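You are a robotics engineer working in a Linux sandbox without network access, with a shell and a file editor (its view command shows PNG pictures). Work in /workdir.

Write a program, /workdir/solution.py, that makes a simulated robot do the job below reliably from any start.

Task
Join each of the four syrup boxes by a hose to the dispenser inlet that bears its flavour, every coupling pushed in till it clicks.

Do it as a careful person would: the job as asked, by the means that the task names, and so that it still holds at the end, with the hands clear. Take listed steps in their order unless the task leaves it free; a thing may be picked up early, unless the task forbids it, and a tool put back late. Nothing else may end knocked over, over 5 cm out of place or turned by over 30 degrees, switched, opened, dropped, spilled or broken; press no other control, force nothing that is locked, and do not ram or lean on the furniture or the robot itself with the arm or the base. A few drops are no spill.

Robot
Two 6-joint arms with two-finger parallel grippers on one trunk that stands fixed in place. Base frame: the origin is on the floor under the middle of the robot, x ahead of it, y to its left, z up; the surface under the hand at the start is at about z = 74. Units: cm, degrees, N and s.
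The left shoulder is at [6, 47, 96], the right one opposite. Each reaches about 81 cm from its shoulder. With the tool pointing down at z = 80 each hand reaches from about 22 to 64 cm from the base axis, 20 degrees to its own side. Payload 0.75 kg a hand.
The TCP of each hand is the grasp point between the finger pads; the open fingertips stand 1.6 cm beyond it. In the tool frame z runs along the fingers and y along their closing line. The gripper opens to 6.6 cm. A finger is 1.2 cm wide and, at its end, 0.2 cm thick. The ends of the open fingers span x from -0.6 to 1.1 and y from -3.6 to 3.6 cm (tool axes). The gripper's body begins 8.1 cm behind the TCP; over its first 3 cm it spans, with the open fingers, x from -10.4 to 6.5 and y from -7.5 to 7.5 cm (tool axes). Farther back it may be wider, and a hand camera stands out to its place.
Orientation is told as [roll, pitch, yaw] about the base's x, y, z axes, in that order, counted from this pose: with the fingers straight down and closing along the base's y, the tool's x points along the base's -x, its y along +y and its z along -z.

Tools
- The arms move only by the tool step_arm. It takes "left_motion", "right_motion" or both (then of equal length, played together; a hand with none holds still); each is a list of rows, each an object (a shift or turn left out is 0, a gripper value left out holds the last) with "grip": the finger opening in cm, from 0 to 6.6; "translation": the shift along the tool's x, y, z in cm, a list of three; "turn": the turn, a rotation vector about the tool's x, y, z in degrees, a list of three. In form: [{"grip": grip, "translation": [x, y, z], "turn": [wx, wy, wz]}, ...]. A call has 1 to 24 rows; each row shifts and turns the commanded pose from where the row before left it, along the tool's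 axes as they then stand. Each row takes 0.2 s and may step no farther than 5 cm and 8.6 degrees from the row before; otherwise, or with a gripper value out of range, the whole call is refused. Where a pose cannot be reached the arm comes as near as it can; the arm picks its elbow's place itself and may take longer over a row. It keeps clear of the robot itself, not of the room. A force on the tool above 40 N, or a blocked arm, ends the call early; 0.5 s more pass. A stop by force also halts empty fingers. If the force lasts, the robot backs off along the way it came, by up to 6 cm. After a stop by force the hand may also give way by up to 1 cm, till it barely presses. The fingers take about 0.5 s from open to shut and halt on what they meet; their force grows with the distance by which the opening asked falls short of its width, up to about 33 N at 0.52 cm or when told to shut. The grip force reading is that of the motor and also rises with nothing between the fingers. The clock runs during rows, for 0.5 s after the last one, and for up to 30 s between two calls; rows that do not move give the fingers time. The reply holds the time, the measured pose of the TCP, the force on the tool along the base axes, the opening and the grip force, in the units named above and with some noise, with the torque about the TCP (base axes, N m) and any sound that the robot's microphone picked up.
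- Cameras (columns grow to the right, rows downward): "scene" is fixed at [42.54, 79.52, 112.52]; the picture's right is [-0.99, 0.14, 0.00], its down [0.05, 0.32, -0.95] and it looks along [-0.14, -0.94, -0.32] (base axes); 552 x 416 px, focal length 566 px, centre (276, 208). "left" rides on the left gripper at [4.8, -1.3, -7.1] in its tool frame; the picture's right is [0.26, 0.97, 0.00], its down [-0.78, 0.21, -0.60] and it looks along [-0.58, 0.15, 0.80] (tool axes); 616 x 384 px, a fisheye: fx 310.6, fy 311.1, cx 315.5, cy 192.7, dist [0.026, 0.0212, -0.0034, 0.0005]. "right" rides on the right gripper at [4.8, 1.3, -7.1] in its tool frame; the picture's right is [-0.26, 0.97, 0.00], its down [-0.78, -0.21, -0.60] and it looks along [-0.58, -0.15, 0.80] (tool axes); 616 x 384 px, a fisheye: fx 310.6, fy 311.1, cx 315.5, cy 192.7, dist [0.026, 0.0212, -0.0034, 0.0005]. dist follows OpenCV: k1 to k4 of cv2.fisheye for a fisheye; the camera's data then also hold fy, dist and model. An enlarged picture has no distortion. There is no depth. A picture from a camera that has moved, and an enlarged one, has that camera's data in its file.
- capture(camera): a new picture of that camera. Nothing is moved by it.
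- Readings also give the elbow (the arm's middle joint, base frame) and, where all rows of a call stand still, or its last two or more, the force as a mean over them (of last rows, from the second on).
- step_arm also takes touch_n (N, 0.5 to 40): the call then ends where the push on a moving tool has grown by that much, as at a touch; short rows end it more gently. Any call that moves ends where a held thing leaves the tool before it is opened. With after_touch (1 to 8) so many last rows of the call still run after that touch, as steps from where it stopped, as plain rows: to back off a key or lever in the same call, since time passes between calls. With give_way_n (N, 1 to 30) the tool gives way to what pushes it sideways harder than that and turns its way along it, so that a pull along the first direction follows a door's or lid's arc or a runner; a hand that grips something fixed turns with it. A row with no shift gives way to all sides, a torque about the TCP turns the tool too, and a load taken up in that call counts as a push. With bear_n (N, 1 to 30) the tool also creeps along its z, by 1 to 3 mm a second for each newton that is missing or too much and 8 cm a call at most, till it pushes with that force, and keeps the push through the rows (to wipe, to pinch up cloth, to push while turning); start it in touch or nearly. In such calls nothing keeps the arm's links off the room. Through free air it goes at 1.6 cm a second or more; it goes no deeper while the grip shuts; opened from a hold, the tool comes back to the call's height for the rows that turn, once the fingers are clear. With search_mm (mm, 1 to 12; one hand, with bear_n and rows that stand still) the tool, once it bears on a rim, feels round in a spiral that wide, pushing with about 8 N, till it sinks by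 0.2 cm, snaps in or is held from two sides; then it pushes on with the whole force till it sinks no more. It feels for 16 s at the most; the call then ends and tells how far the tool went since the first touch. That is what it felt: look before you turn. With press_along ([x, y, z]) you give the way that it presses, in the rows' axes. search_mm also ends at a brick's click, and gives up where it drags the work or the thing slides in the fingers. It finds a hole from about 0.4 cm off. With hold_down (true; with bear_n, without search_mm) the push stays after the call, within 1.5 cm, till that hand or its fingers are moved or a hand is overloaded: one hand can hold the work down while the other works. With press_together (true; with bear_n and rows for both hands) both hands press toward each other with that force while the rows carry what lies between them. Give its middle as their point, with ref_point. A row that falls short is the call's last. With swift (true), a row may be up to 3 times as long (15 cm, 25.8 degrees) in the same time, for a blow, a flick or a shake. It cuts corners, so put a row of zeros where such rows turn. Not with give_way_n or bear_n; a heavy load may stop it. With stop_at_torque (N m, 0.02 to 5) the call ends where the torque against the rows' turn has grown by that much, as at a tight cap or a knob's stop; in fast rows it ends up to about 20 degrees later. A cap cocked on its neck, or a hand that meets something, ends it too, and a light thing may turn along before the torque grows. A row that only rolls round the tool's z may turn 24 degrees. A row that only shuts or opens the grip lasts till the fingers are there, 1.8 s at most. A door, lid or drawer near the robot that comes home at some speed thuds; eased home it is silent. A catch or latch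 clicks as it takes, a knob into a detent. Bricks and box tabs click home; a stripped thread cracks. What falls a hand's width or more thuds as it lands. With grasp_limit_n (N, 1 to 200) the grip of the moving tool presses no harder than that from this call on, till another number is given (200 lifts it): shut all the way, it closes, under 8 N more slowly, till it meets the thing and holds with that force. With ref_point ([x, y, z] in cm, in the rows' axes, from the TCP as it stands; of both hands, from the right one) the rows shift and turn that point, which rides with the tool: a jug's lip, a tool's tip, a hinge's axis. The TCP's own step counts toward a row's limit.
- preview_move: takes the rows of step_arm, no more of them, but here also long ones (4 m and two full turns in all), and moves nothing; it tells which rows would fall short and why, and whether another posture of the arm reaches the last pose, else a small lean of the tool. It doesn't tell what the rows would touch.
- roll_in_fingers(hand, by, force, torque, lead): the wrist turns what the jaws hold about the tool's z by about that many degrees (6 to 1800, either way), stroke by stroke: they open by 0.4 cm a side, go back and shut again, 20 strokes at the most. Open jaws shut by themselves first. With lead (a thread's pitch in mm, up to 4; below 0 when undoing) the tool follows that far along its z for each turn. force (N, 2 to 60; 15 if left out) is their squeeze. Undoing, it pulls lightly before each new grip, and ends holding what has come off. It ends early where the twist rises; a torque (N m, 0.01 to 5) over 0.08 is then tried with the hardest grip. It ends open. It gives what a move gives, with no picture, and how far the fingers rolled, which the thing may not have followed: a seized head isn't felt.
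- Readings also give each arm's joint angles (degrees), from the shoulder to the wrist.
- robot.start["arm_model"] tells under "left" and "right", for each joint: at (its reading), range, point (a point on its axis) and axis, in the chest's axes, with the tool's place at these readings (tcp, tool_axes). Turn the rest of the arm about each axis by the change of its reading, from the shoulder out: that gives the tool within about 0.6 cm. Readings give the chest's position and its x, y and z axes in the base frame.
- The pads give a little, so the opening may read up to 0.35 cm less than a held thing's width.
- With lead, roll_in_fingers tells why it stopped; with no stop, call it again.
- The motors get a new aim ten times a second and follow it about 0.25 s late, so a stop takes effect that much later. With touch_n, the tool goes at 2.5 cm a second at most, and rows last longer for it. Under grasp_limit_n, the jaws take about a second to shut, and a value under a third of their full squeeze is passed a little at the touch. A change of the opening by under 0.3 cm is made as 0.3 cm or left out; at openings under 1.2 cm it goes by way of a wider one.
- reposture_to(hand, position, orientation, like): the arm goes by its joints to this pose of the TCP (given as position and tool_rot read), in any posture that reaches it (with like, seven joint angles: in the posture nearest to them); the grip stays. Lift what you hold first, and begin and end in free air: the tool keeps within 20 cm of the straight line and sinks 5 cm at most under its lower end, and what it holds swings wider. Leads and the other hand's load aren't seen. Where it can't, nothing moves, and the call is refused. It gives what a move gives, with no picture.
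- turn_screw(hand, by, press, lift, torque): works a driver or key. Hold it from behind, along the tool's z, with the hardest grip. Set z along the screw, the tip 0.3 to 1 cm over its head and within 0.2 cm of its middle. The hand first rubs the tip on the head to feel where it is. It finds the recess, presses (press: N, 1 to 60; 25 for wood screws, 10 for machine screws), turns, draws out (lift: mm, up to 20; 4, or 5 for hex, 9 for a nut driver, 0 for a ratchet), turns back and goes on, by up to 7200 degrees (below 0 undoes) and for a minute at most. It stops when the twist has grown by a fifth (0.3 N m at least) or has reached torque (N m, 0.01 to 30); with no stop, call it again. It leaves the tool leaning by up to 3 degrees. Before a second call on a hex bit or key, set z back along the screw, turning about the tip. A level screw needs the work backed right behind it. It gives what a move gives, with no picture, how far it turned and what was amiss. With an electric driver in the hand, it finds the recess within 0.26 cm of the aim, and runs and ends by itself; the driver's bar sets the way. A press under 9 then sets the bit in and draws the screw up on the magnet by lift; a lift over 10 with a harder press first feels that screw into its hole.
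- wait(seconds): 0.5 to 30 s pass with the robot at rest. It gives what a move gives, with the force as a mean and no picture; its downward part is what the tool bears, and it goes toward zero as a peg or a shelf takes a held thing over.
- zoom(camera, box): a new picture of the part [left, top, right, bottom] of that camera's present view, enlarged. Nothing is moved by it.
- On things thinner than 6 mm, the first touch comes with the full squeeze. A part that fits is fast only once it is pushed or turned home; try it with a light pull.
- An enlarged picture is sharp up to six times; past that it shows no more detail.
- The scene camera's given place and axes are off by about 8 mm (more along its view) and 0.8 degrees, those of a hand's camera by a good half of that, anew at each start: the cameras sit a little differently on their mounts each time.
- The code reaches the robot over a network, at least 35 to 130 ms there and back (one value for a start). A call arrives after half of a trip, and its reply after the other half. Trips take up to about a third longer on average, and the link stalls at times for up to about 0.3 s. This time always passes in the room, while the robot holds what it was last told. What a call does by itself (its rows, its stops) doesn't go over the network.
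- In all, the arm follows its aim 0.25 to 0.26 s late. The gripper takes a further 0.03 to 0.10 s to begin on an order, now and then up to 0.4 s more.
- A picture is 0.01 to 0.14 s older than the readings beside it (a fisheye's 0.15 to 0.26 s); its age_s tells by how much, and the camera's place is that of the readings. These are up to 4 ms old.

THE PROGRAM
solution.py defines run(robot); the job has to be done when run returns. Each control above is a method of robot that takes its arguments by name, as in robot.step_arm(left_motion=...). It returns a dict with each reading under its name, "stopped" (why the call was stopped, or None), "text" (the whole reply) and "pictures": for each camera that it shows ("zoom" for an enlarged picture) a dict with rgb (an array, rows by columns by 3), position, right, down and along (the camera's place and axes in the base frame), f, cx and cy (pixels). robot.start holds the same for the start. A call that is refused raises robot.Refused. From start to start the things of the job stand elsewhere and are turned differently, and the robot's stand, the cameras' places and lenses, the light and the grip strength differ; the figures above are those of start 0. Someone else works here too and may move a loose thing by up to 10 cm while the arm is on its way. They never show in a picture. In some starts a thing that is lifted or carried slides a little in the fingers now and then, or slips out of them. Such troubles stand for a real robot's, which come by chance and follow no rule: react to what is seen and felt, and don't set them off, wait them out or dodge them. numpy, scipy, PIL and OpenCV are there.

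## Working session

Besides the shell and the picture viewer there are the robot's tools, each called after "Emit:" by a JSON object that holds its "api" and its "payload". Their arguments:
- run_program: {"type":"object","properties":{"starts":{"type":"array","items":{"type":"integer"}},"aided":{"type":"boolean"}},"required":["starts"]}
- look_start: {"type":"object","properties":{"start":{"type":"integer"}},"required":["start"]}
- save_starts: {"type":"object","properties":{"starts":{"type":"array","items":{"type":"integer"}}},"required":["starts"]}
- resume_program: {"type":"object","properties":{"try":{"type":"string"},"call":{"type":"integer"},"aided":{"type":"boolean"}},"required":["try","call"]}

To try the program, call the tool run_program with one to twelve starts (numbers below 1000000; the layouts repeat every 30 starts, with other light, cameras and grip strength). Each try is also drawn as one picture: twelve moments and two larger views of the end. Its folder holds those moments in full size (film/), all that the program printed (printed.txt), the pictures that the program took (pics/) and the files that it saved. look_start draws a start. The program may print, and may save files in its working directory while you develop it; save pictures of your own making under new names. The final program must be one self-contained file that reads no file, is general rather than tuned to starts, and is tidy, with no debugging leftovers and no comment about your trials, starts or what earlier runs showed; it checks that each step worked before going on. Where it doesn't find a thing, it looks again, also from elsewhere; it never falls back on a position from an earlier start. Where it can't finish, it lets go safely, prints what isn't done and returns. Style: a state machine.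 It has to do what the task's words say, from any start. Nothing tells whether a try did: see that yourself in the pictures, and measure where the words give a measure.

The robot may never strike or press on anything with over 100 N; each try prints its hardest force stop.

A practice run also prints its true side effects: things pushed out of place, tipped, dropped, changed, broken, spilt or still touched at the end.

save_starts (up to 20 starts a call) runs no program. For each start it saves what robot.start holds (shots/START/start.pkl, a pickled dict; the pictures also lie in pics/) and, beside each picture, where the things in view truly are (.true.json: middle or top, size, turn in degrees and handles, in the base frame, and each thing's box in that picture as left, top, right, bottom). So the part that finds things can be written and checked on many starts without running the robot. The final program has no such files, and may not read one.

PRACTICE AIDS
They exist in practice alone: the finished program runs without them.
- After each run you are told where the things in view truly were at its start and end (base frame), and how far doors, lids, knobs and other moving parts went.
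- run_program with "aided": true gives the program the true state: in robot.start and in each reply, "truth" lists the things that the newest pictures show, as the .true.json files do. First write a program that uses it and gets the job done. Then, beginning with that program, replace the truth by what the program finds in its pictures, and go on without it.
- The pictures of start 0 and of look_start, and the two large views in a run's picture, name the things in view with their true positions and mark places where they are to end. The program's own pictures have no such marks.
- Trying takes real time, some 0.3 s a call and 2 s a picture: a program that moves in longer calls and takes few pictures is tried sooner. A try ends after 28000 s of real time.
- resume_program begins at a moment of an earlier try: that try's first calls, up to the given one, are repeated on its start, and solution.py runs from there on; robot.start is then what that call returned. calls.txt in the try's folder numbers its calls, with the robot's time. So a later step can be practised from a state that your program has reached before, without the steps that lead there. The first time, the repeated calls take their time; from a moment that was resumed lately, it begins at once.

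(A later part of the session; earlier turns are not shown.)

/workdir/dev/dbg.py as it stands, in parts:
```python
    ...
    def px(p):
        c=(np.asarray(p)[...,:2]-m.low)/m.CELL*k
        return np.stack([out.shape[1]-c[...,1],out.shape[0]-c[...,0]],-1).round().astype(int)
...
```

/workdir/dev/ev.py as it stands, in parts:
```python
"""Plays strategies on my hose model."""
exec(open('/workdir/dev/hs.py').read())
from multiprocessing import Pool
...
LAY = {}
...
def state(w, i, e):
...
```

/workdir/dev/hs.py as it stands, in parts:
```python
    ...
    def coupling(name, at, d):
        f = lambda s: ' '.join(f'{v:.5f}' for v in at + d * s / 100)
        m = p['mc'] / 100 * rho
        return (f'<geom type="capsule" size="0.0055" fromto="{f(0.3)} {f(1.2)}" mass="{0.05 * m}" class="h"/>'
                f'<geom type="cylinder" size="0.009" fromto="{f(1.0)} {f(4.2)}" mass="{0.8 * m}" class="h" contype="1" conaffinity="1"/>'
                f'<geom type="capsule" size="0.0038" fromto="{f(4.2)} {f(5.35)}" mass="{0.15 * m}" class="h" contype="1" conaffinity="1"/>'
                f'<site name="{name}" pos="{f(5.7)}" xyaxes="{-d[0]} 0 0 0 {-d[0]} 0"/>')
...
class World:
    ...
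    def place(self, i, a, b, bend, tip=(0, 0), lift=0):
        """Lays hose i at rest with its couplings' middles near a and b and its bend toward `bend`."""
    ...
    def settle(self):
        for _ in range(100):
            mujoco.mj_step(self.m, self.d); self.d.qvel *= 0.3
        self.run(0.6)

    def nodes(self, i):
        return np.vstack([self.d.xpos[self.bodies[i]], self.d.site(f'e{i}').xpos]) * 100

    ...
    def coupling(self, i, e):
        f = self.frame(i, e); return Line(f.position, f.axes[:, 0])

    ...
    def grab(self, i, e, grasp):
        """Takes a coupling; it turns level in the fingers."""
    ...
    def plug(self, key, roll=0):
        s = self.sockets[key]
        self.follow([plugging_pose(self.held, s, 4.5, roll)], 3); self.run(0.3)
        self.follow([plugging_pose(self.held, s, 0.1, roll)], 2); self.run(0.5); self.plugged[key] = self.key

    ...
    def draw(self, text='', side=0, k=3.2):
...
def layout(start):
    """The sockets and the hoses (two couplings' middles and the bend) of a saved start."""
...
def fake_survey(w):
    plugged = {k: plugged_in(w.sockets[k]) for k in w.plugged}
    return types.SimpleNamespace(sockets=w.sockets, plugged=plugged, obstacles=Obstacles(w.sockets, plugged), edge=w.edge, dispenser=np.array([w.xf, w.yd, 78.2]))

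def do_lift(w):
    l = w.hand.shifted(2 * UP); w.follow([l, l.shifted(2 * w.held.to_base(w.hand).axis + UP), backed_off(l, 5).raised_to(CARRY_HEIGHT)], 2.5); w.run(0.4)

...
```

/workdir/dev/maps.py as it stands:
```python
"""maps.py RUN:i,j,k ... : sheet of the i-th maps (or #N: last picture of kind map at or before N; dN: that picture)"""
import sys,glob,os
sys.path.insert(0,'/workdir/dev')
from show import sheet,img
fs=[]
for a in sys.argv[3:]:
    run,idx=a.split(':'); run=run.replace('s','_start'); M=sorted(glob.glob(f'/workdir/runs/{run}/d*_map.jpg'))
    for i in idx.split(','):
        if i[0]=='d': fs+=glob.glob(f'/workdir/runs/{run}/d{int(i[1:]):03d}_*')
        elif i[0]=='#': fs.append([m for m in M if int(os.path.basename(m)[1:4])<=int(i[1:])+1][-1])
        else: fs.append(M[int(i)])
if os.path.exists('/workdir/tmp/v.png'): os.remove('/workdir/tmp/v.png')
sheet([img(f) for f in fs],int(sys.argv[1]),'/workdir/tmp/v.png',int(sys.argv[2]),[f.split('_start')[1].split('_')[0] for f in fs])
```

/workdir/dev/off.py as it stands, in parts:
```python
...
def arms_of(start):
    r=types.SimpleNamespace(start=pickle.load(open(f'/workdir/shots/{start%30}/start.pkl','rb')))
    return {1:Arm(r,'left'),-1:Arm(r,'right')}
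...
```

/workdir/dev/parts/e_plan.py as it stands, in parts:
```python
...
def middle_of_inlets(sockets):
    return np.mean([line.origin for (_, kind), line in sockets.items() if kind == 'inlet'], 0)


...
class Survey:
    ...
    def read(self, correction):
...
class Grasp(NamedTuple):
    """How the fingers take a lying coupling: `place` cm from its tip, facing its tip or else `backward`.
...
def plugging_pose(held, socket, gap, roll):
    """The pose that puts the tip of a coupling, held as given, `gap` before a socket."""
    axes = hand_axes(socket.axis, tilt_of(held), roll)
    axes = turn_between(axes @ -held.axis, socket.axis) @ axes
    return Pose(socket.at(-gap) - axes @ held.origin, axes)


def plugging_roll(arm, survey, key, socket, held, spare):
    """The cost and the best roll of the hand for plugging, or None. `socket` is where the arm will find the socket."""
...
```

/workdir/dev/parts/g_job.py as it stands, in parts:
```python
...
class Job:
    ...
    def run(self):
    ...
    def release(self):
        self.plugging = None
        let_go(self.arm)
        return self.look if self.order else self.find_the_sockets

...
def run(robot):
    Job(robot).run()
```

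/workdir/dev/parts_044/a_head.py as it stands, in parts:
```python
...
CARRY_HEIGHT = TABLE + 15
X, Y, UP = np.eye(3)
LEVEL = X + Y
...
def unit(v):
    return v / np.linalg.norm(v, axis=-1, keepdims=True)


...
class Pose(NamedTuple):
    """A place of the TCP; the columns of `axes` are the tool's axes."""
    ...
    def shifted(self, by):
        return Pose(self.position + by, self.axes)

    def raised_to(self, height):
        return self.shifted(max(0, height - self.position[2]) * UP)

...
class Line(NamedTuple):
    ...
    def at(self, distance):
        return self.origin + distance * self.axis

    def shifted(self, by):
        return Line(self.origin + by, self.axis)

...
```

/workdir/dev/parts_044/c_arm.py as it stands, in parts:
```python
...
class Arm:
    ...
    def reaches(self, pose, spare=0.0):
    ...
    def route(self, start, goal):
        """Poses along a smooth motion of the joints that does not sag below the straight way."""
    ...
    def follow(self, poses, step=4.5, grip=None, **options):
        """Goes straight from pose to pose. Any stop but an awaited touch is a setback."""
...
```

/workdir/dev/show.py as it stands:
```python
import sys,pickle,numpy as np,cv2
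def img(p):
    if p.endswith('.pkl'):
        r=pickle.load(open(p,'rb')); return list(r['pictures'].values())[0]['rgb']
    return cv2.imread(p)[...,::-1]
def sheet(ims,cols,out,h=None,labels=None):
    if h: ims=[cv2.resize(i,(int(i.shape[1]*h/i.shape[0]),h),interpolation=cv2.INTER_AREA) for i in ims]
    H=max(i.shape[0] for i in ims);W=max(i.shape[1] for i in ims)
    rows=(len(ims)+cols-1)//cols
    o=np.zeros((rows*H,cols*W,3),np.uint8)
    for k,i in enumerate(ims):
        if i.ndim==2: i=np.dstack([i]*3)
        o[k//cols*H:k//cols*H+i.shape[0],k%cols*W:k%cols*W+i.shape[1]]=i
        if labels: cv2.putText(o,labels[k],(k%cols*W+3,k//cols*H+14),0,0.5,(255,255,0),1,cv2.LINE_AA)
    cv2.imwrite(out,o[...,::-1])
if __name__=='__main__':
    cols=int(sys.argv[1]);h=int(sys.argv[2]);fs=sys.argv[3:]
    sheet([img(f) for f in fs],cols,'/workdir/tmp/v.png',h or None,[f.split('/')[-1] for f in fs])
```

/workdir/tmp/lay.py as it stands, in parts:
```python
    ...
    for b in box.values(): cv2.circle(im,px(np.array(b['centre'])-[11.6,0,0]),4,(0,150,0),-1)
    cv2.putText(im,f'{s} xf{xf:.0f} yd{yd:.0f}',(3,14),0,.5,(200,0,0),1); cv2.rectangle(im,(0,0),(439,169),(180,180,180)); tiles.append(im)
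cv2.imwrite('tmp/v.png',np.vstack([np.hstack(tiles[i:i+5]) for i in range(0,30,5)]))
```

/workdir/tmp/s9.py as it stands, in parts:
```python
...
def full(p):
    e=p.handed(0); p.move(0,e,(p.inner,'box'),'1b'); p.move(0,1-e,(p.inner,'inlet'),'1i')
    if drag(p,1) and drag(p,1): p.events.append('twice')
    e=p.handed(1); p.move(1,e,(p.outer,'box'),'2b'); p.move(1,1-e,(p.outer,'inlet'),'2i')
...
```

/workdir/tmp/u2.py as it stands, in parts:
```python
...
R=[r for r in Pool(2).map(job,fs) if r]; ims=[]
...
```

```bash
cd /workdir; cat dev/hs.py; cat dev/sr.py
```

```text
"""A small hose model of my own, for comparing ways of moving the hoses. cm outside, SI inside."""
exec(open('/workdir/dev/off.py').read())
import mujoco
N = 18
PAR = dict(Lg=11., mc=20., twist=0.8, mu=0.9, muh=0.9, gap=6.4, damp=0.05)

def rest_shape(gap):
    """Nodes of the U: starts at the origin, runs along +x, turns left."""
    r = gap / 2; leg = (54 - np.pi * r) / 2; s = np.linspace(0, 54, N + 1); a = np.clip((s - leg) / r, 0, np.pi)
    P = np.c_[np.minimum(s, leg) + r * np.sin(a) - np.maximum(0, s - leg - np.pi * r), r * (1 - np.cos(a)), 0 * s]
    return P

def hose_xml(i, p):
    rho = 0.06; EI = (p['Lg'] / 100) ** 3 * rho * 9.81; P = rest_shape(p['gap']) / 100; L = 0.54 / N; k = EI / L
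    def coupling(name, at, d):
        f = lambda s: ' '.join(f'{v:.5f}' for v in at + d * s / 100)
        m = p['mc'] / 100 * rho
        return (f'<geom type="capsule" size="0.0055" fromto="{f(0.3)} {f(1.2)}" mass="{0.05 * m}" class="h"/>'
                f'<geom type="cylinder" size="0.009" fromto="{f(1.0)} {f(4.2)}" mass="{0.8 * m}" class="h" contype="1" conaffinity="1"/>'
                f'<geom type="capsule" size="0.0038" fromto="{f(4.2)} {f(5.35)}" mass="{0.15 * m}" class="h" contype="1" conaffinity="1"/>'
                f'<site name="{name}" pos="{f(5.7)}" xyaxes="{-d[0]} 0 0 0 {-d[0]} 0"/>')
    s = f'<body name="h{i}_0" pos="0 0 0"><freejoint/>'; ang = 0
    for j in range(N):
        d = P[j + 1] - P[j]; a = np.arctan2(d[1], d[0]); l = np.linalg.norm(d)
        if j:
            s += f'<body name="h{i}_{j}" pos="{prev:.5f} 0 0" euler="0 0 {a - ang}">'
            s += f'<joint type="ball" stiffness="{k}" damping="{k * p["damp"]}" armature="2e-6"/>'
        ang, prev = a, l
        s += f'<geom type="capsule" size="0.004" fromto="0 0 0 {l:.5f} 0 0" mass="{rho * L}" class="h"/>'
        if j == 0: s += coupling(f'c{i}0', np.zeros(3), -X)
        if j == N - 1: s += coupling(f'c{i}1', l * X, X) + f'<site name="e{i}" pos="{l} 0 0"/>'
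    return s + '</body>' * N

def quat(R):
    x, y, z, w = Rotation.from_matrix(R).as_quat(); return np.array([w, x, y, z])

class World:
    DT = 0.004
    def __init__(self, sockets, count=2, par=None):
        p = self.par = {**PAR, **(par or {})}; self.sockets, self.count = sockets, count
        d = middle_of_inlets(sockets); self.xf, self.yd = d[:2]; self.edge = self.xf - 29
        g = f'<geom type="box" pos="{(self.edge + 35) / 100} {self.yd / 100} 0.72" size="0.35 0.62 0.02" friction="{p["mu"]}" priority="1"/>'
        g += f'<geom type="box" pos="0.04 0 0.86" size="0.128 0.6 0.035"/><geom type="plane" size="2 2 1"/>'
        def block(l, a, b, w, top):
            c = l.at((a + b) / 2); return f'<geom type="box" pos="{c[0] / 100} {c[1] / 100} {(74 + top / 2) / 100}" size="{(b - a) / 200} {w / 100} {top / 200}" euler="0 0 {np.arctan2(l.axis[1], l.axis[0])}"/>'
        for (fl, kind), l in sockets.items():
            g += f'<geom type="cylinder" size="0.0125" fromto="{" ".join(str(v / 100) for v in np.r_[l.at(0.05), l.at(2.2)])}" contype="2" conaffinity="2"/>'
            if kind == 'box': g += block(l, 2.2, 23, 5.5, 11.5)
        g += block(Line(d, X), 2.2, 23, 11.5, 8.5) + block(Line(d, X), 7, 23, 11.5, 30)
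        names = [f'{i}{e}' for i in range(count) for e in (0, 1)]
        xml = f'''<mujoco><compiler angle="radian"/><option timestep="{self.DT}" integrator="implicitfast" cone="elliptic" impratio="10" tolerance="1e-6" iterations="20"/>
        <default><geom solref="0.008 1" friction="0.6"/><default class="h"><geom friction="{p['muh']}" contype="3" conaffinity="3"/></default></default>
        <worldbody>{g}{''.join(hose_xml(i, p) for i in range(count))}{''.join(f'<body name="m{n}" mocap="true"><site name="m{n}"/></body>' for n in names)}<body name="mh" mocap="true"/></worldbody>
        <equality>{''.join(f'<weld site1="m{n}" site2="c{n}" active="false" solref="0.008 1" solimp="0.995 0.999 0.001" torquescale="1"/>' for n in names)}<weld body1="mh" body2="h0_1" relpose="0 0 0 1 0 0 0" active="false" solref="0.008 1" solimp="0.99 0.999 0.001" torquescale="0.1"/></equality></mujoco>'''
        self.m = mujoco.MjModel.from_xml_string(xml); self.d = mujoco.MjData(self.m)
        self.bodies = [[self.m.body(f'h{i}_{j}').id for j in range(N)] for i in range(count)]
        self.plugged, self.film, self.pull = {}, None, 0

    def place(self, i, a, b, bend, tip=(0, 0), lift=0):
        """Lays hose i at rest with its couplings' middles near a and b and its bend toward `bend`."""
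        a, b = np.array(a[:2]), np.array(b[:2]); mid = (a + b) / 2; u = unit(np.r_[np.array(bend[:2]) - mid, 0])
        R = axes_along(u).T @ turn(np.radians(tip[0]) * X); centre = np.r_[mid, 74.95 + lift] + 2.85 * u
        R = R @ turn(np.radians(tip[1]) * Y)
        adr = self.m.jnt_qposadr[self.m.body(f'h{i}_0').jntadr[0]]
        self.d.qpos[adr:adr + 7] = np.r_[(centre - R @ [0, self.par['gap'] / 2, 0]) / 100, quat(R)]
        mujoco.mj_forward(self.m, self.d)

    def run(self, t):
        mujoco.mj_step(self.m, self.d, max(1, int(t / self.DT)))

    def settle(self):
        for _ in range(100):
            mujoco.mj_step(self.m, self.d); self.d.qvel *= 0.3
        self.run(0.6)

    def nodes(self, i):
        return np.vstack([self.d.xpos[self.bodies[i]], self.d.site(f'e{i}').xpos]) * 100

    def frame(self, i, e):
        s = self.d.site(f'c{i}{e}'); return Pose(s.xpos * 100, s.xmat.reshape(3, 3).copy())

    def coupling(self, i, e):
        f = self.frame(i, e); return Line(f.position, f.axes[:, 0])

    def set(self, i, e, f):
        self.d.mocap_pos[2 * i + e] = f.position / 100; self.d.mocap_quat[2 * i + e] = quat(f.axes)

    def grab(self, i, e, grasp):
        """Takes a coupling; it turns level in the fingers."""
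        f = self.frame(i, e); c = self.coupling(i, e); level = unit(c.axis * LEVEL)
        self.set(i, e, f); self.d.eq_active[2 * i + e] = 1; self.key = i, e
        line = Line(c.at(3.3) - 3.3 * level, level); self.hand = grasp.pose(line); self.held = line.to_tool(self.hand)
        self.rel = Pose(self.hand.to_tool(f.position), self.hand.axes.T @ f.axes)
        self.rel2 = Pose(self.held.origin, self.hand.axes.T @ turn_between(c.axis, level) @ f.axes)
        return self.hand

    def grab_hose(self, i, j, hand):
        b = self.bodies[i][j]; f = Pose(self.d.xpos[b] * 100, self.d.xmat[b].reshape(3, 3).copy())
        self.key = self.count, 0; self.set(*self.key, f); self.m.eq_obj2id[2 * self.count] = b; self.d.eq_active[2 * self.count] = 1
        self.hand, self.rel, self.rel2 = hand, Pose(hand.to_tool(f.position), hand.axes.T @ f.axes), None

    def follow(self, poses, step=4.5):
        for goal in poses:
            a = self.hand; shift, spin = goal.position - a.position, turn_vector(a.axes.T @ goal.axes)
            t = 0.2 * (int(max(np.linalg.norm(shift) / step, np.linalg.norm(spin) / np.radians(1.8 * step))) + 1); n = int(t / 0.02)
            spins = turn(spin * (np.arange(1, n + 1) / n)[:, None])
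            for k in range(n):
                h = Pose(a.position + shift * (k + 1) / n, a.axes @ spins[k])
                if self.rel2 is not None and k == min(5, n - 1): self.rel, self.rel2 = self.rel2, None
                self.set(*self.key, Pose(h.to_base(self.rel.position), h.axes @ self.rel.axes)); self.run(0.02)
            self.hand = goal
            ne = self.d.ne
            if ne > 6: self.pull = max(self.pull, np.linalg.norm(self.d.efc_force[:ne].reshape(-1, 6)[np.flatnonzero(self.d.eq_active) != 2 * self.key[0] + self.key[1], :3], axis=1).max())

    def plug(self, key, roll=0):
        s = self.sockets[key]
        self.follow([plugging_pose(self.held, s, 4.5, roll)], 3); self.run(0.3)
        self.follow([plugging_pose(self.held, s, 0.1, roll)], 2); self.run(0.5); self.plugged[key] = self.key

    def release(self):
        i, e = self.key; self.d.eq_active[2 * i + e] = 0; self.run(0.6)
        for _ in range(6): self.run(0.3 * (abs(self.d.qvel).max() > 0.3))

    def draw(self, text='', side=0, k=3.2):
        lo, hi = (-62, 62) if not side else sorted((-22 * side, 62 * side))
        im = np.full((int(48 * k), int((hi - lo) * k), 3), (70, 100, 140), 'u1')
        px = lambda p: np.round(np.stack([(self.yd + hi - np.asarray(p)[..., 1]) * k, (self.xf + 8 - np.asarray(p)[..., 0]) * k], -1) * 8).astype('i4')
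        im[int(37 * k):] = (120, 110, 80)
        for (fl, kind), l in self.sockets.items():
            cv2.line(im, px(l.origin), px(l.at(2.2)), (0, 0, 0), int(2.5 * k), 8, 3)
            cv2.line(im, px(l.at(5)), px(l.at(20)), (200, 160, 100), int(6 * k), 8, 3)
        segs = []
        for i in range(self.count):
            P = self.nodes(i); P = np.array([np.interp(np.arange(0, N + .01, .25), np.arange(N + 1), c) for c in P.T]).T
            col = [(255, 255, 255), (255, 220, 60), (120, 255, 255), (255, 160, 255)][i]
            segs += [(a[2] + b[2], a, b, col, 0.7) for a, b in zip(P, P[1:])]
            for e in (0, 1):
                c = self.coupling(i, e); segs += [(2 * c.at(3)[2], c.at(2.3), c.at(3.9), col, 1.7), (2 * c.at(3)[2], c.at(0.3), c.at(5.7), col, 0.7)]
        for z, a, b, col, w in sorted(segs, key=lambda s: s[0]):
            f = 0.45 if z < 140 else np.clip(0.7 + (z - 148.8) / 6, 0.7, 1)
            cv2.line(im, px(a), px(b), tuple(int(c * f) for c in col), max(1, int(w * k)), cv2.LINE_AA, 3)
        cv2.putText(im, text, (3, im.shape[0] - 5), 0, 0.42, (255, 255, 0), 1)
        return im

def layout(start):
    """The sockets and the hoses (two couplings' middles and the bend) of a saved start."""
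    T = {}
    for f in glob.glob(f'/workdir/shots/{start}/pics/*.true.json') + glob.glob(f'/workdir/runs/0*_start{start}/none'):
        for t in json.load(open(f))['things']: T[(t['name'], round(t['centre'][0]), round(t['centre'][1]))] = t
    things = list(T.values()); S = truth_marks([t for t in things if 'hose' not in t['name']])[1]
    if ('mint', 'inlet') not in S:
        yd = 5 * round([t for t in things if 'mat' in t['name']][0]['centre'][1] / 5); xf = 5 * round((max(l.origin[0] for l in S.values()) - 0.3) / 5) + 1.3
        for n, dy in zip(('mint', 'lemon', 'grape', 'peach'), (7.5, 2.5, -2.5, -7.5)): S[n, 'inlet'] = Line(np.array([xf, yd + dy, 78.2]), X)
    xf, yd, _ = middle_of_inlets(S)
    for n, dy in zip(('lemon', 'grape', 'mint', 'peach'), (34, 20, -20, -34)): S.setdefault((n, 'box'), Line(np.array([xf - 1, yd + dy, 78.2]), X))
    H = {1: [], -1: []}
    for t in things:
        if t['name'] == 'syrup hose':
            K = np.array(t['corners']); K = K[np.argsort(abs(K[:, 1] - yd))]; u = unit((K[2] + K[3] - K[0] - K[1]) * LEVEL)
            H[int(np.sign(t['centre'][1] - yd))].append((K[0] - 2.85 * u, K[1] - 2.85 * u, (K[2] + K[3]) / 2))
    for side in H: H[side].sort(key=lambda h: h[0][0] + h[1][0])
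    return S, H

def fake_survey(w):
    plugged = {k: plugged_in(w.sockets[k]) for k in w.plugged}
    return types.SimpleNamespace(sockets=w.sockets, plugged=plugged, obstacles=Obstacles(w.sockets, plugged), edge=w.edge, dispenser=np.array([w.xf, w.yd, 78.2]))

def do_lift(w):
    l = w.hand.shifted(2 * UP); w.follow([l, l.shifted(2 * w.held.to_base(w.hand).axis + UP), backed_off(l, 5).raised_to(CARRY_HEIGHT)], 2.5); w.run(0.4)

def do_carry(w, arm, key, roll=None):
    s = w.sockets[key]
    if roll is None: roll = (plugging_roll(arm, fake_survey(w), key, s, w.held, 0) or (0, 0))[1]
    axes = plugging_pose(w.held, s, 0, roll).axes
    for sight in ((-4.5, -7, 20), (-4.5, 7, 20), (-10, -9, 24), (-2, 9, 24)):
        pose = Pose(s.origin - axes @ (arm.camera + np.multiply(sight, [1, -arm.side, 1])), axes).raised_to(CARRY_HEIGHT)
        if arm.reaches(pose): break
    w.follow(arm.route(w.hand, pose), 3.5); w.run(0.6)
    front = plugging_pose(w.held, s, 4.5, roll); w.follow(arm.route(w.hand, front.shifted(front.axes @ [0, -1.2 * arm.side, 0] + 0.7 * UP)), 3)
    w.plug(key, roll)
"""sr.py NAME [all|bad|N]: results of a model run;  sr.py NAME v COLS H case:i,j-k ... : sheet;  sr.py NAME l case from to: log"""
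import sys,json,pickle,cv2,numpy as np
from collections import Counter
sys.path.insert(0,'/workdir/dev')
from show import sheet
name=sys.argv[1]; mode=sys.argv[2] if len(sys.argv)>2 else 'bad'
get=lambda c: pickle.load(open(f'/workdir/tmp/sim/{name}_{c}.pkl','rb'))
if mode=='v':
    ims=[]
    for a in sys.argv[5:]:
        c,idx=a.split(':'); I=get(c)['ims']
        for r in idx.split(','):
            lo,hi=(r.split('-')+[r])[:2]; ims+=[cv2.imdecode(i,1) for i in I[int(lo):int(hi)+1]]
    sheet(ims,int(sys.argv[3]),'/workdir/tmp/v.png',int(sys.argv[4]))
elif mode=='l':
    k=-1
    for l in get(sys.argv[3])['log']:
        if l.startswith('MAP'): k=int(l.split()[1])
        if int(sys.argv[4])<=k<=int(sys.argv[5]) and not l.startswith('   down'): print(l[:600 if 'Trace' in l else 190] if 'Trace' not in l else l[-900:])
else:
    R=[json.loads(l) for l in open(f'/workdir/tmp/sim/{name}.txt')]; R.sort(key=lambda r:[int(x) for x in r['name'].split('.')])
    print(name,f"ok {sum(r['ok'] for r in R)}/{len(R)} steps {np.mean([len(r['story']) for r in R]):.1f} time {np.mean([r['t'] for r in R]):.0f}",dict(Counter(e for r in R for e in set(r['events']))),
          dict(Counter(w for r in R for s in r['story'] for w in (s.split()[2:] if s[0]!='!' else [s]))))
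    for r in R:
        if mode=='all' or not r['ok'] or mode.isdigit() and len(r['story'])>=int(mode):
            if mode=='0': continue
            k=0; out=[]
            for s in r['story']:
                if s[0]!='!' or s.startswith('!choo'): s=f'{k}:'*(k%4==0)+s; k+=1
                out.append(s)
            print(r['name'],'ok' if r['ok'] else 'BAD',*sorted(set(r['events'])),'|'.join(out)[:420])
```

```bash
cd /workdir; export OMP_NUM_THREADS=1 OPENBLAS_NUM_THREADS=1; cat > tmp/lay2.py <<'E'
exec(open('/workdir/dev/hs.py').read())
tiles=[]
for s in range(30):
    S,H=layout(s); mid=middle_of_inlets(S); xf,yd=mid[:2]
    im=np.full((150,440,3),255,'u1'); px=lambda p:np.int32(np.stack([220-(np.asarray(p)[...,1]-yd)*3.6,25+(xf-np.asarray(p)[...,0])*3.6],-1))
    cv2.line(im,px([xf-29,yd-70]),px([xf-29,yd+70]),(0,140,255),1)
    for side in (1,-1):
        for k,(a,b,bend) in enumerate(H[side]):
            n=unit((a-b)*LEVEL)*2.6; u=unit(((a+b)/2-bend)*LEVEL)*2.6
            cv2.polylines(im,[px([a,bend+n+u,bend+.7*n+.3*u,bend,bend-.7*n+.3*u,bend-n+u,b])],False,[(0,0,200),(200,0,0)][k],2)
            for c in (a,b): cv2.circle(im,px(c),4,(0,0,0),-1)
    for l in S.values(): cv2.circle(im,px(l.origin),4,(0,150,0),-1)
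    cv2.putText(im,f'{s} xf{xf:.0f} yd{yd:.0f}',(3,14),0,.5,(200,0,0),1); cv2.rectangle(im,(0,0),(439,149),(180,180,180)); tiles.append(im)
cv2.imwrite('tmp/v.png',np.vstack([np.hstack(tiles[i:i+5]) for i in range(0,30,5)]))
E
python3 tmp/lay2.py
```

```text
(no output)
```

View /workdir/tmp/v.png

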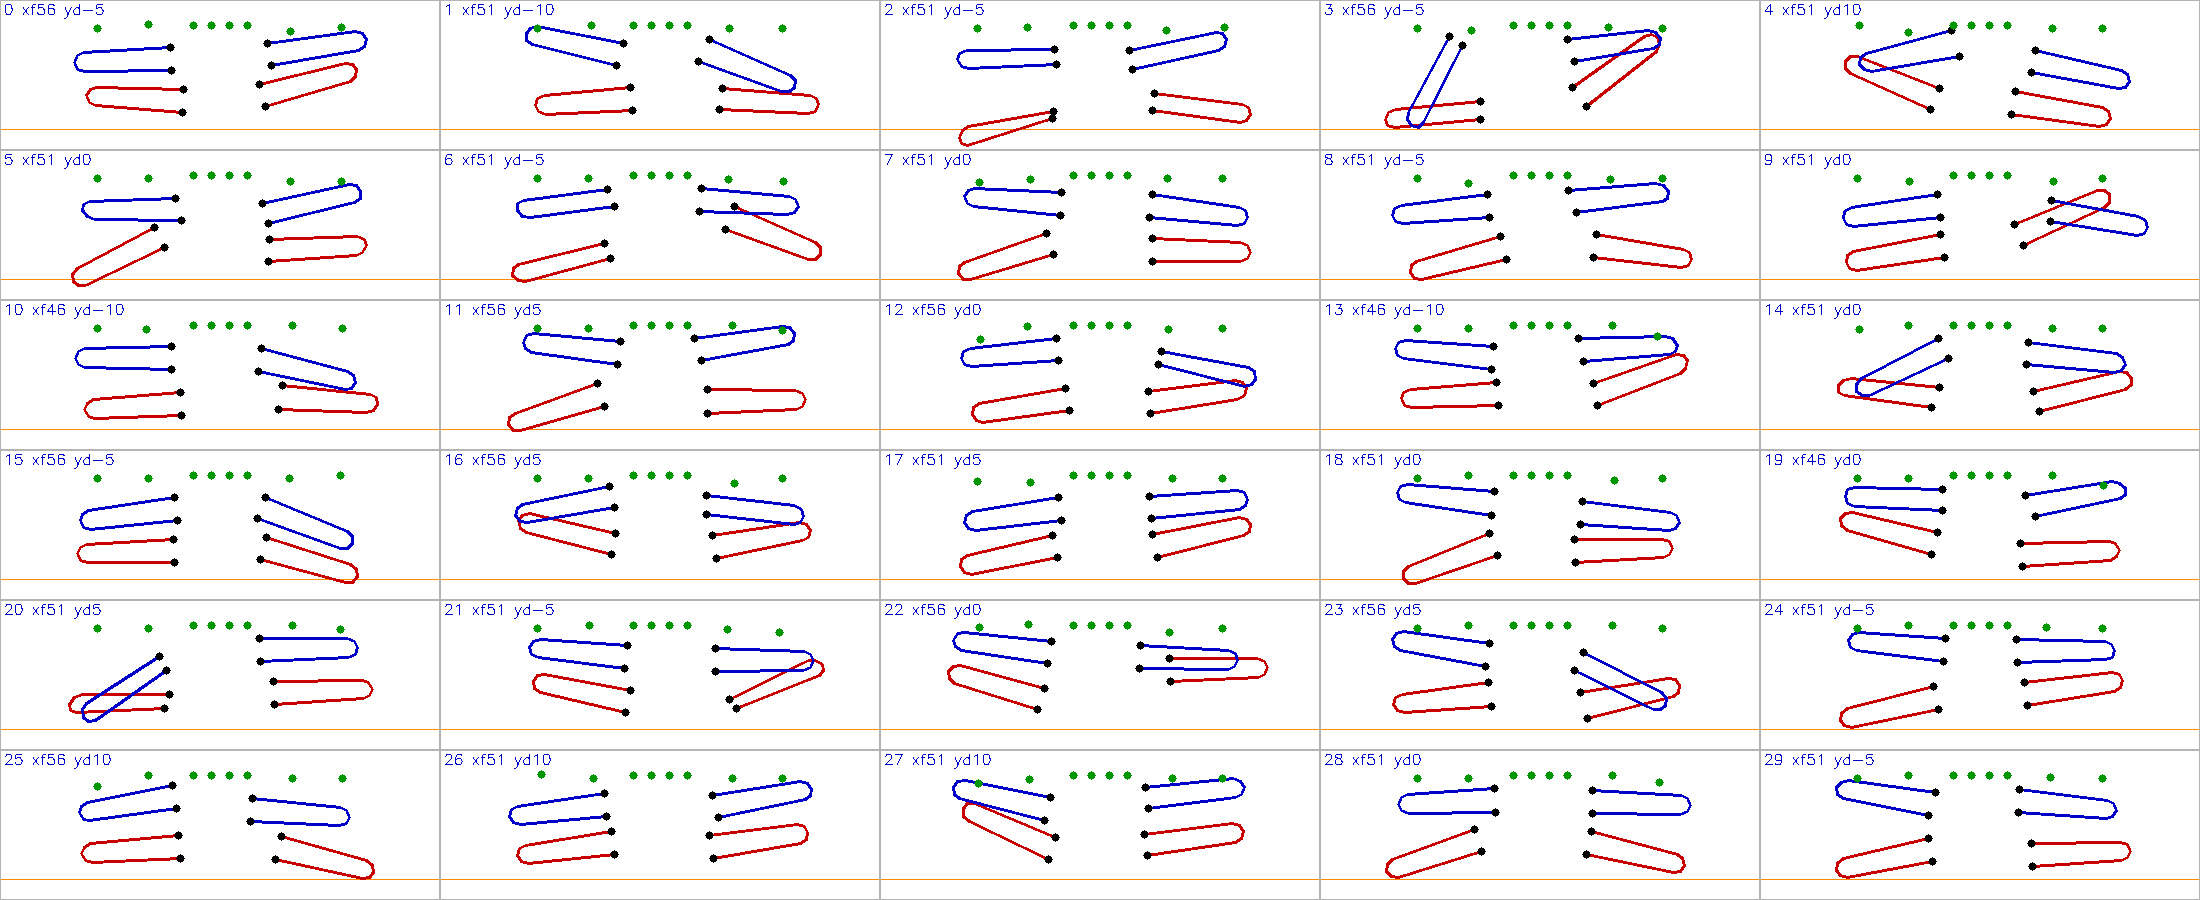

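```bash
cd /workdir; export OMP_NUM_THREADS=1 OPENBLAS_NUM_THREADS=1; cat > tmp/b1.py <<'E'
exec(open('/workdir/dev/ev.py').read())
def carry2(w, arm, key, side, high=None, aside=0, back=0):
    s = w.sockets[key]
    roll = (plugging_roll(arm, fake_survey(w), key, s, w.held, 0) or (0, 0))[1]
    axes = plugging_pose(w.held, s, 0, roll).axes
    for sight in ((-4.5, -7, 20), (-4.5, 7, 20), (-10, -9, 24), (-2, 9, 24)):
        pose = Pose(s.origin - axes @ (arm.camera + np.multiply(sight, [1, -arm.side, 1])), axes).raised_to(CARRY_HEIGHT)
        if arm.reaches(pose): break
    if high:
        w.follow([w.hand.raised_to(high)], 3); w.follow(arm.route(w.hand, pose.raised_to(high)), 3.5); w.run(0.6)
    w.follow(arm.route(w.hand, pose), 3.5); w.run(0.6)
    if aside:
        w.follow(arm.route(w.hand, plugging_pose(w.held, s, 5.5, roll).shifted(UP - aside * side * Y)), 3); w.run(0.3)
    front = plugging_pose(w.held, s, 4.5, roll); w.follow(arm.route(w.hand, front.shifted(front.axes @ [0, -1.2 * arm.side, 0] + 0.7 * UP)), 3)
    w.plug(key, roll)
def one(job):
    st, side, seed, front, opt = job
    if st not in LAY: LAY[st] = layout(st), arms_of(st), {}
    (S, H), arms, _ = LAY[st]; rng = np.random.default_rng([st, side + 1, seed])
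    w = World(S, 1, dict(Lg=rng.uniform(13, 19), mc=rng.uniform(10, 30), mu=rng.uniform(0.4, 0.9), muh=0.8))
    a, b, bend = H[side][0]; w.place(0, a, b, bend, (rng.uniform(-3, 3), 0), lift=0.2); w.settle()
    if w.nodes(0)[:, 2].max() < 73: return None
    e = int((w.coupling(0, 1).origin[0] > w.coupling(0, 0).origin[0]) == front); key = ('grape' if side > 0 else 'mint', 'box')
    w.grab(0, e, Grasp()); do_lift(w); carry2(w, arms[side], key, side, **opt); w.release()
    c = w.coupling(0, 1 - e); m = c.at(3.1); s = S[key].origin
    return state(w, 0, 1 - e), m[0] - s[0], side * (m[1] - s[1]), w.draw(f'{st} {side}', side, 2.4)
if __name__ == '__main__':
    rows = []
    for front, opt in eval(sys.argv[1]):
        with Pool(2) as p: R = [r for r in p.map(one, [(st, side, 0, front, opt) for st in range(30) for side in (1, -1)]) if r]
        Q = np.array([r[1:3] for r in R if r[0] != 'fell'])
        print('front' if front else 'rear', opt, dict(Counter(r[0] for r in R)), 'x', np.percentile(Q[:, 0], [0, 10, 50, 90, 100]).round(), 'y', np.percentile(Q[:, 1], [0, 10, 50, 90, 100]).round(), flush=True)
        rows += [r[3] for r in R[:24]]
    sheet(rows, 12, '/workdir/tmp/v.png', 115)
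E
time python3 tmp/b1.py "[(True,{}),(False,{}),(True,dict(high=98)),(False,dict(high=98)),(True,dict(high=98,aside=7)),(False,dict(high=98,aside=7))]"
```

```text
front {} {'open': 55, 'fell': 5} x [-28. -26. -19. -11.  -8.] y [-24. -23. -21. -14.  10.]
rear {} {'open': 57, 'fell': 1, 'covered': 2} x [-15. -10.  -6.  -4.  -3.] y [-13. -11.  -6.   0.   6.]
front {'high': 98} {'fell': 14, 'open': 46} x [-29. -27. -19.  -9.  -5.] y [-24. -23. -20.  -9.  10.]
rear {'high': 98} {'open': 56, 'covered': 3, 'fell': 1} x [-21.  -9.  -5.  -4.  -3.] y [-14. -11.  -4.   3.  13.]
front {'high': 98, 'aside': 7} {'fell': 10, 'open': 44, 'covered': 6} x [-27. -25. -16.  -4.  -4.] y [-25. -24. -21.  -0.   7.]
rear {'high': 98, 'aside': 7} {'open': 56, 'fell': 1, 'covered': 3} x [-21. -10.  -6.  -4.  -3.] y [-15. -11.  -5.   3.  14.]
real	2m17.151s
user	4m15.296s
sys	0m0.488s
```

View /workdir/tmp/v.png

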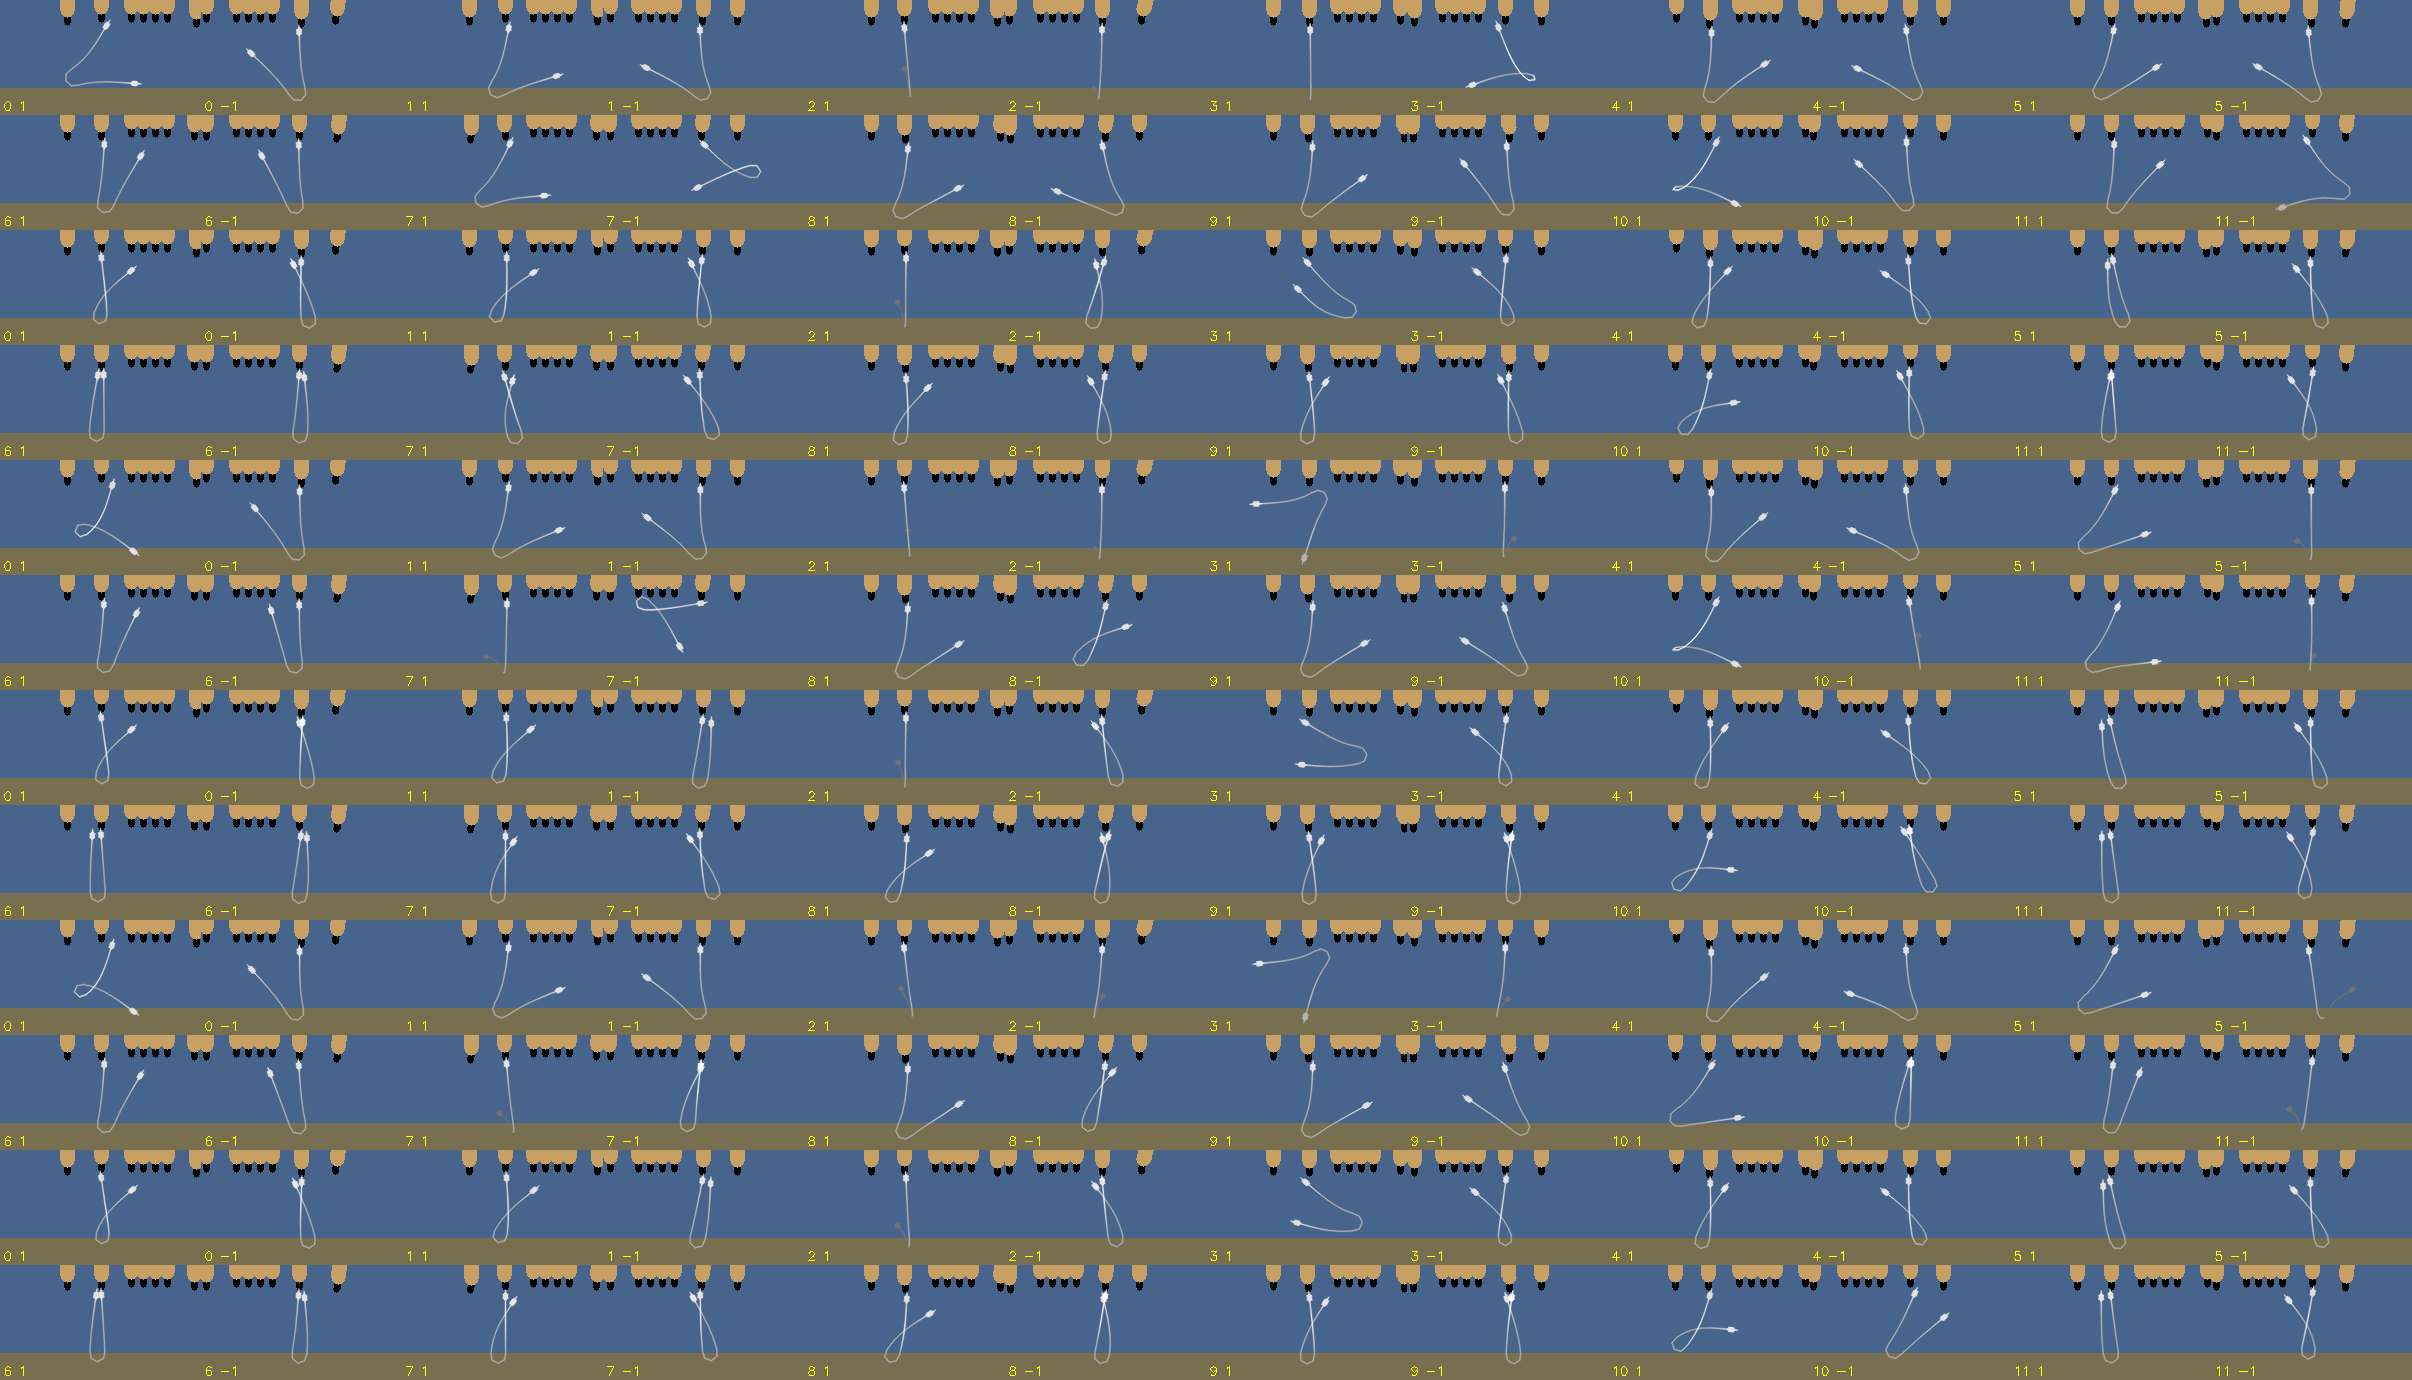

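```bash
cd /workdir; export OMP_NUM_THREADS=1 OPENBLAS_NUM_THREADS=1; python3 dev/sum.py 043 | cut -c1-420; ls runs | grep 043
```

```text
== 043_start0
 | gb m8 L OK | gi m19 L shift | gi m45 R p2.9 OK | mb m8 R OK | mi m21 R OK | lb m7 L TUG#85 | lb m7 L OK | li m29 L shift | li m25 R OK | pb m10 R TUG#136 | pb m7 R OK | pi m19 R TUG#162 | pi m16 R TUG#167 !!draw_free hose caught #171 | pi m2 R !!pick finger has come down on something #177 | pi m0 R TUG#178 !!pick finger has come down on something #182 | pi m2 R p2.9 !!carry stopped in row 9 (right hand): force o #
== 043_start10
 | gb m8 L OK | gi m10 L TUG#22 | gi m16 L TUG#27 | gi m17 L TUG#32 | gi m12 L TUG#37 | gi m16 L TUG#42 !!m2 choose it not clear which coupling ends hose #47 | gi m1 R shift ? | gi m4 L TUG#53 | gi m1 L shift ? | gi m3 L TUG#63 | gi m3 L TUG#68 | gi m3 L TUG#73 | gi m2 L TUG#78 | gi m2 R !!pick finger has come down on something #87 | gi m5 R p2.9 OK | mb m11 R OK | mi m17 R OK | lb m17 R shift p4.1 !!go_to_coupling c
== 043_start12
 | mb m10 R OK | mi m24 R shift | mi m45 L OK | gb m9 L OK | gi m18 L shift | gi m39 R OK | pb m7 R TUG#89 !!pick fingers do not hold what they should #93 | pb m7 R TUG#94 !!pick fingers do not hold what they should #98 | pb m4 R TUG#99 !!pick fingers do not hold what they should #103 | pb m8 R p2.9 !!pick coupling does not lie open where it was #109 | pb m7 R OK | pi m17 R p2.9 !!carry coupling cannot plugged in as 
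== 043_start14
 | mb m12 R OK | mi m4 R shift | mi m32 L OK | gb m10 L p3.9 OK | gi m10 L OK | pb m9 R TUG#88 | pb m9 R !!go_to_coupling coupling does not lie open wh #97 | pb m8 R OK | pi m25 R OK | lb m2 L TUG#136 !!pick fingers do not hold what they should #140 | lb m1 L TUG#141 | lb m6 L !!insert coupling does not click #207 | lb m8 L OK | li m33 L OK || PAIRS [] #251
== 043_start16
 | mb m11 R OK !!m4 choose it not clear which coupling ends hose #22 | mi m4 R shift | mi m32 L OK | gb m10 L p3.9 OK !!m4 choose it not clear which coupling ends hose #71 | gi m4 L TUG#72 ? | gi m16 L OK | pb m8 R TUG#99 | pb m8 R OK | pi m28 R OK | lb m8 L TUG#143 | lb m6 L OK | li m20 L TUG#166 | li m29 L p3.9 !!pick finger has come down on something #175 | li m31 L !!pick finger has come down on something #180 | 
== 043_start20
 | mb m8 R OK | mi m29 R shift | mi m50 L OK | gb m11 L OK | gi m9 L OK | pb m8 R TUG#94 !!pick fingers do not hold what they should #98 | pb m8 R TUG#99 !!pick fingers do not hold what they should #103 | pb m8 R TUG#104 !!pick fingers do not hold what they should #108 | pb m8 R OK | pi m20 R OK | lb m12 L OK | li m2 L TUG#168 !!pick fingers do not hold what they should #172 | li m3 L TUG#173 !!pick fingers do not ho
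== 043_start3
 | gb m8 L OK | gi m21 L shift | gi m40 R shift | gi m11 R OK(15,16) | mb m0 R OK | mi m19 R !!carry coupling cannot plugged in as it lies  #90 | mi m30 L OK | lb m0 L shift !!go_to_coupling hoses no longer lie as they d #112 | lb m0 L !!go_to_coupling coupling does not lie open wh #117 | lb m5 L TUG#118 !!pick fingers do not hold what they should #122 | lb m3 L TUG#123 !!pick fingers do not hold what they should #12
== 043_start4
 | mb m6 R OK | mi m20 R TUG#24 | mi m23 R TUG#29 !!pick fingers do not hold what they should #33 | mi m20 R TUG#34 | mi m20 R TUG#39 !!go_to_coupling hose does not lie where it wa #42 | mi m23 R TUG#43 !!pick fingers do not hold what they should #47 | mi m23 R TUG#48 !!pick fingers do not hold what they should #52 | mi m23 R TUG#53 !!pick fingers do not hold what they should #57 | mi m21 R TUG#58 | mi m19 R TUG#63 !
== 043_start6
 | gb m8 L OK | gi m15 R OK | mb m7 R OK | mi m4 R !!insert socket lost from sight #75 | mi m19 R !!insert socket lost from sight #86 | mi m22 L OK | lb m8 L TUG#106 | lb m9 L OK | li m22 L OK | pb m10 R TUG#151 !!pick fingers do not hold what they should #155 | pb m10 R TUG#156 | pb m8 R OK | pi m19 R TUG#180 | pi m25 R p3.9 !!pick coupling does not lie open where it was #190 | pi m25 R TUG#191 | pi m23 R p3.9 OK ||
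== 043_start9
 | mb m7 R OK !!m4 choose it not clear which coupling ends hose #22 | mi m3 R shift ? | mi m14 L OK | gb m8 L OK | gi m16 L OK | pb m8 R TUG#95 !!pick fingers do not hold what they should #99 | pb m8 R TUG#100 !!pick fingers do not hold what they should #104 | pb m8 R TUG#105 | pb m8 R OK | pi m20 R OK | lb m8 L TUG#147 | lb m8 L OK | li m30 L p3.9 OK || PAIRS [] #199
043_start0
043_start10
043_start12
043_start14
043_start16
043_start20
043_start3
043_start4
043_start6
043_start9
```

```bash
cd /workdir; export OMP_NUM_THREADS=1 OPENBLAS_NUM_THREADS=1; python3 dev/maps.py 4 330 043s0:0,1,3,4 043s12:3,4 043s6:0,1 043s9:3,4 043s20:0,1 043s10:0,1 043s4:0,1 043s16:0,1,3,4
```

```text
(no output)
```

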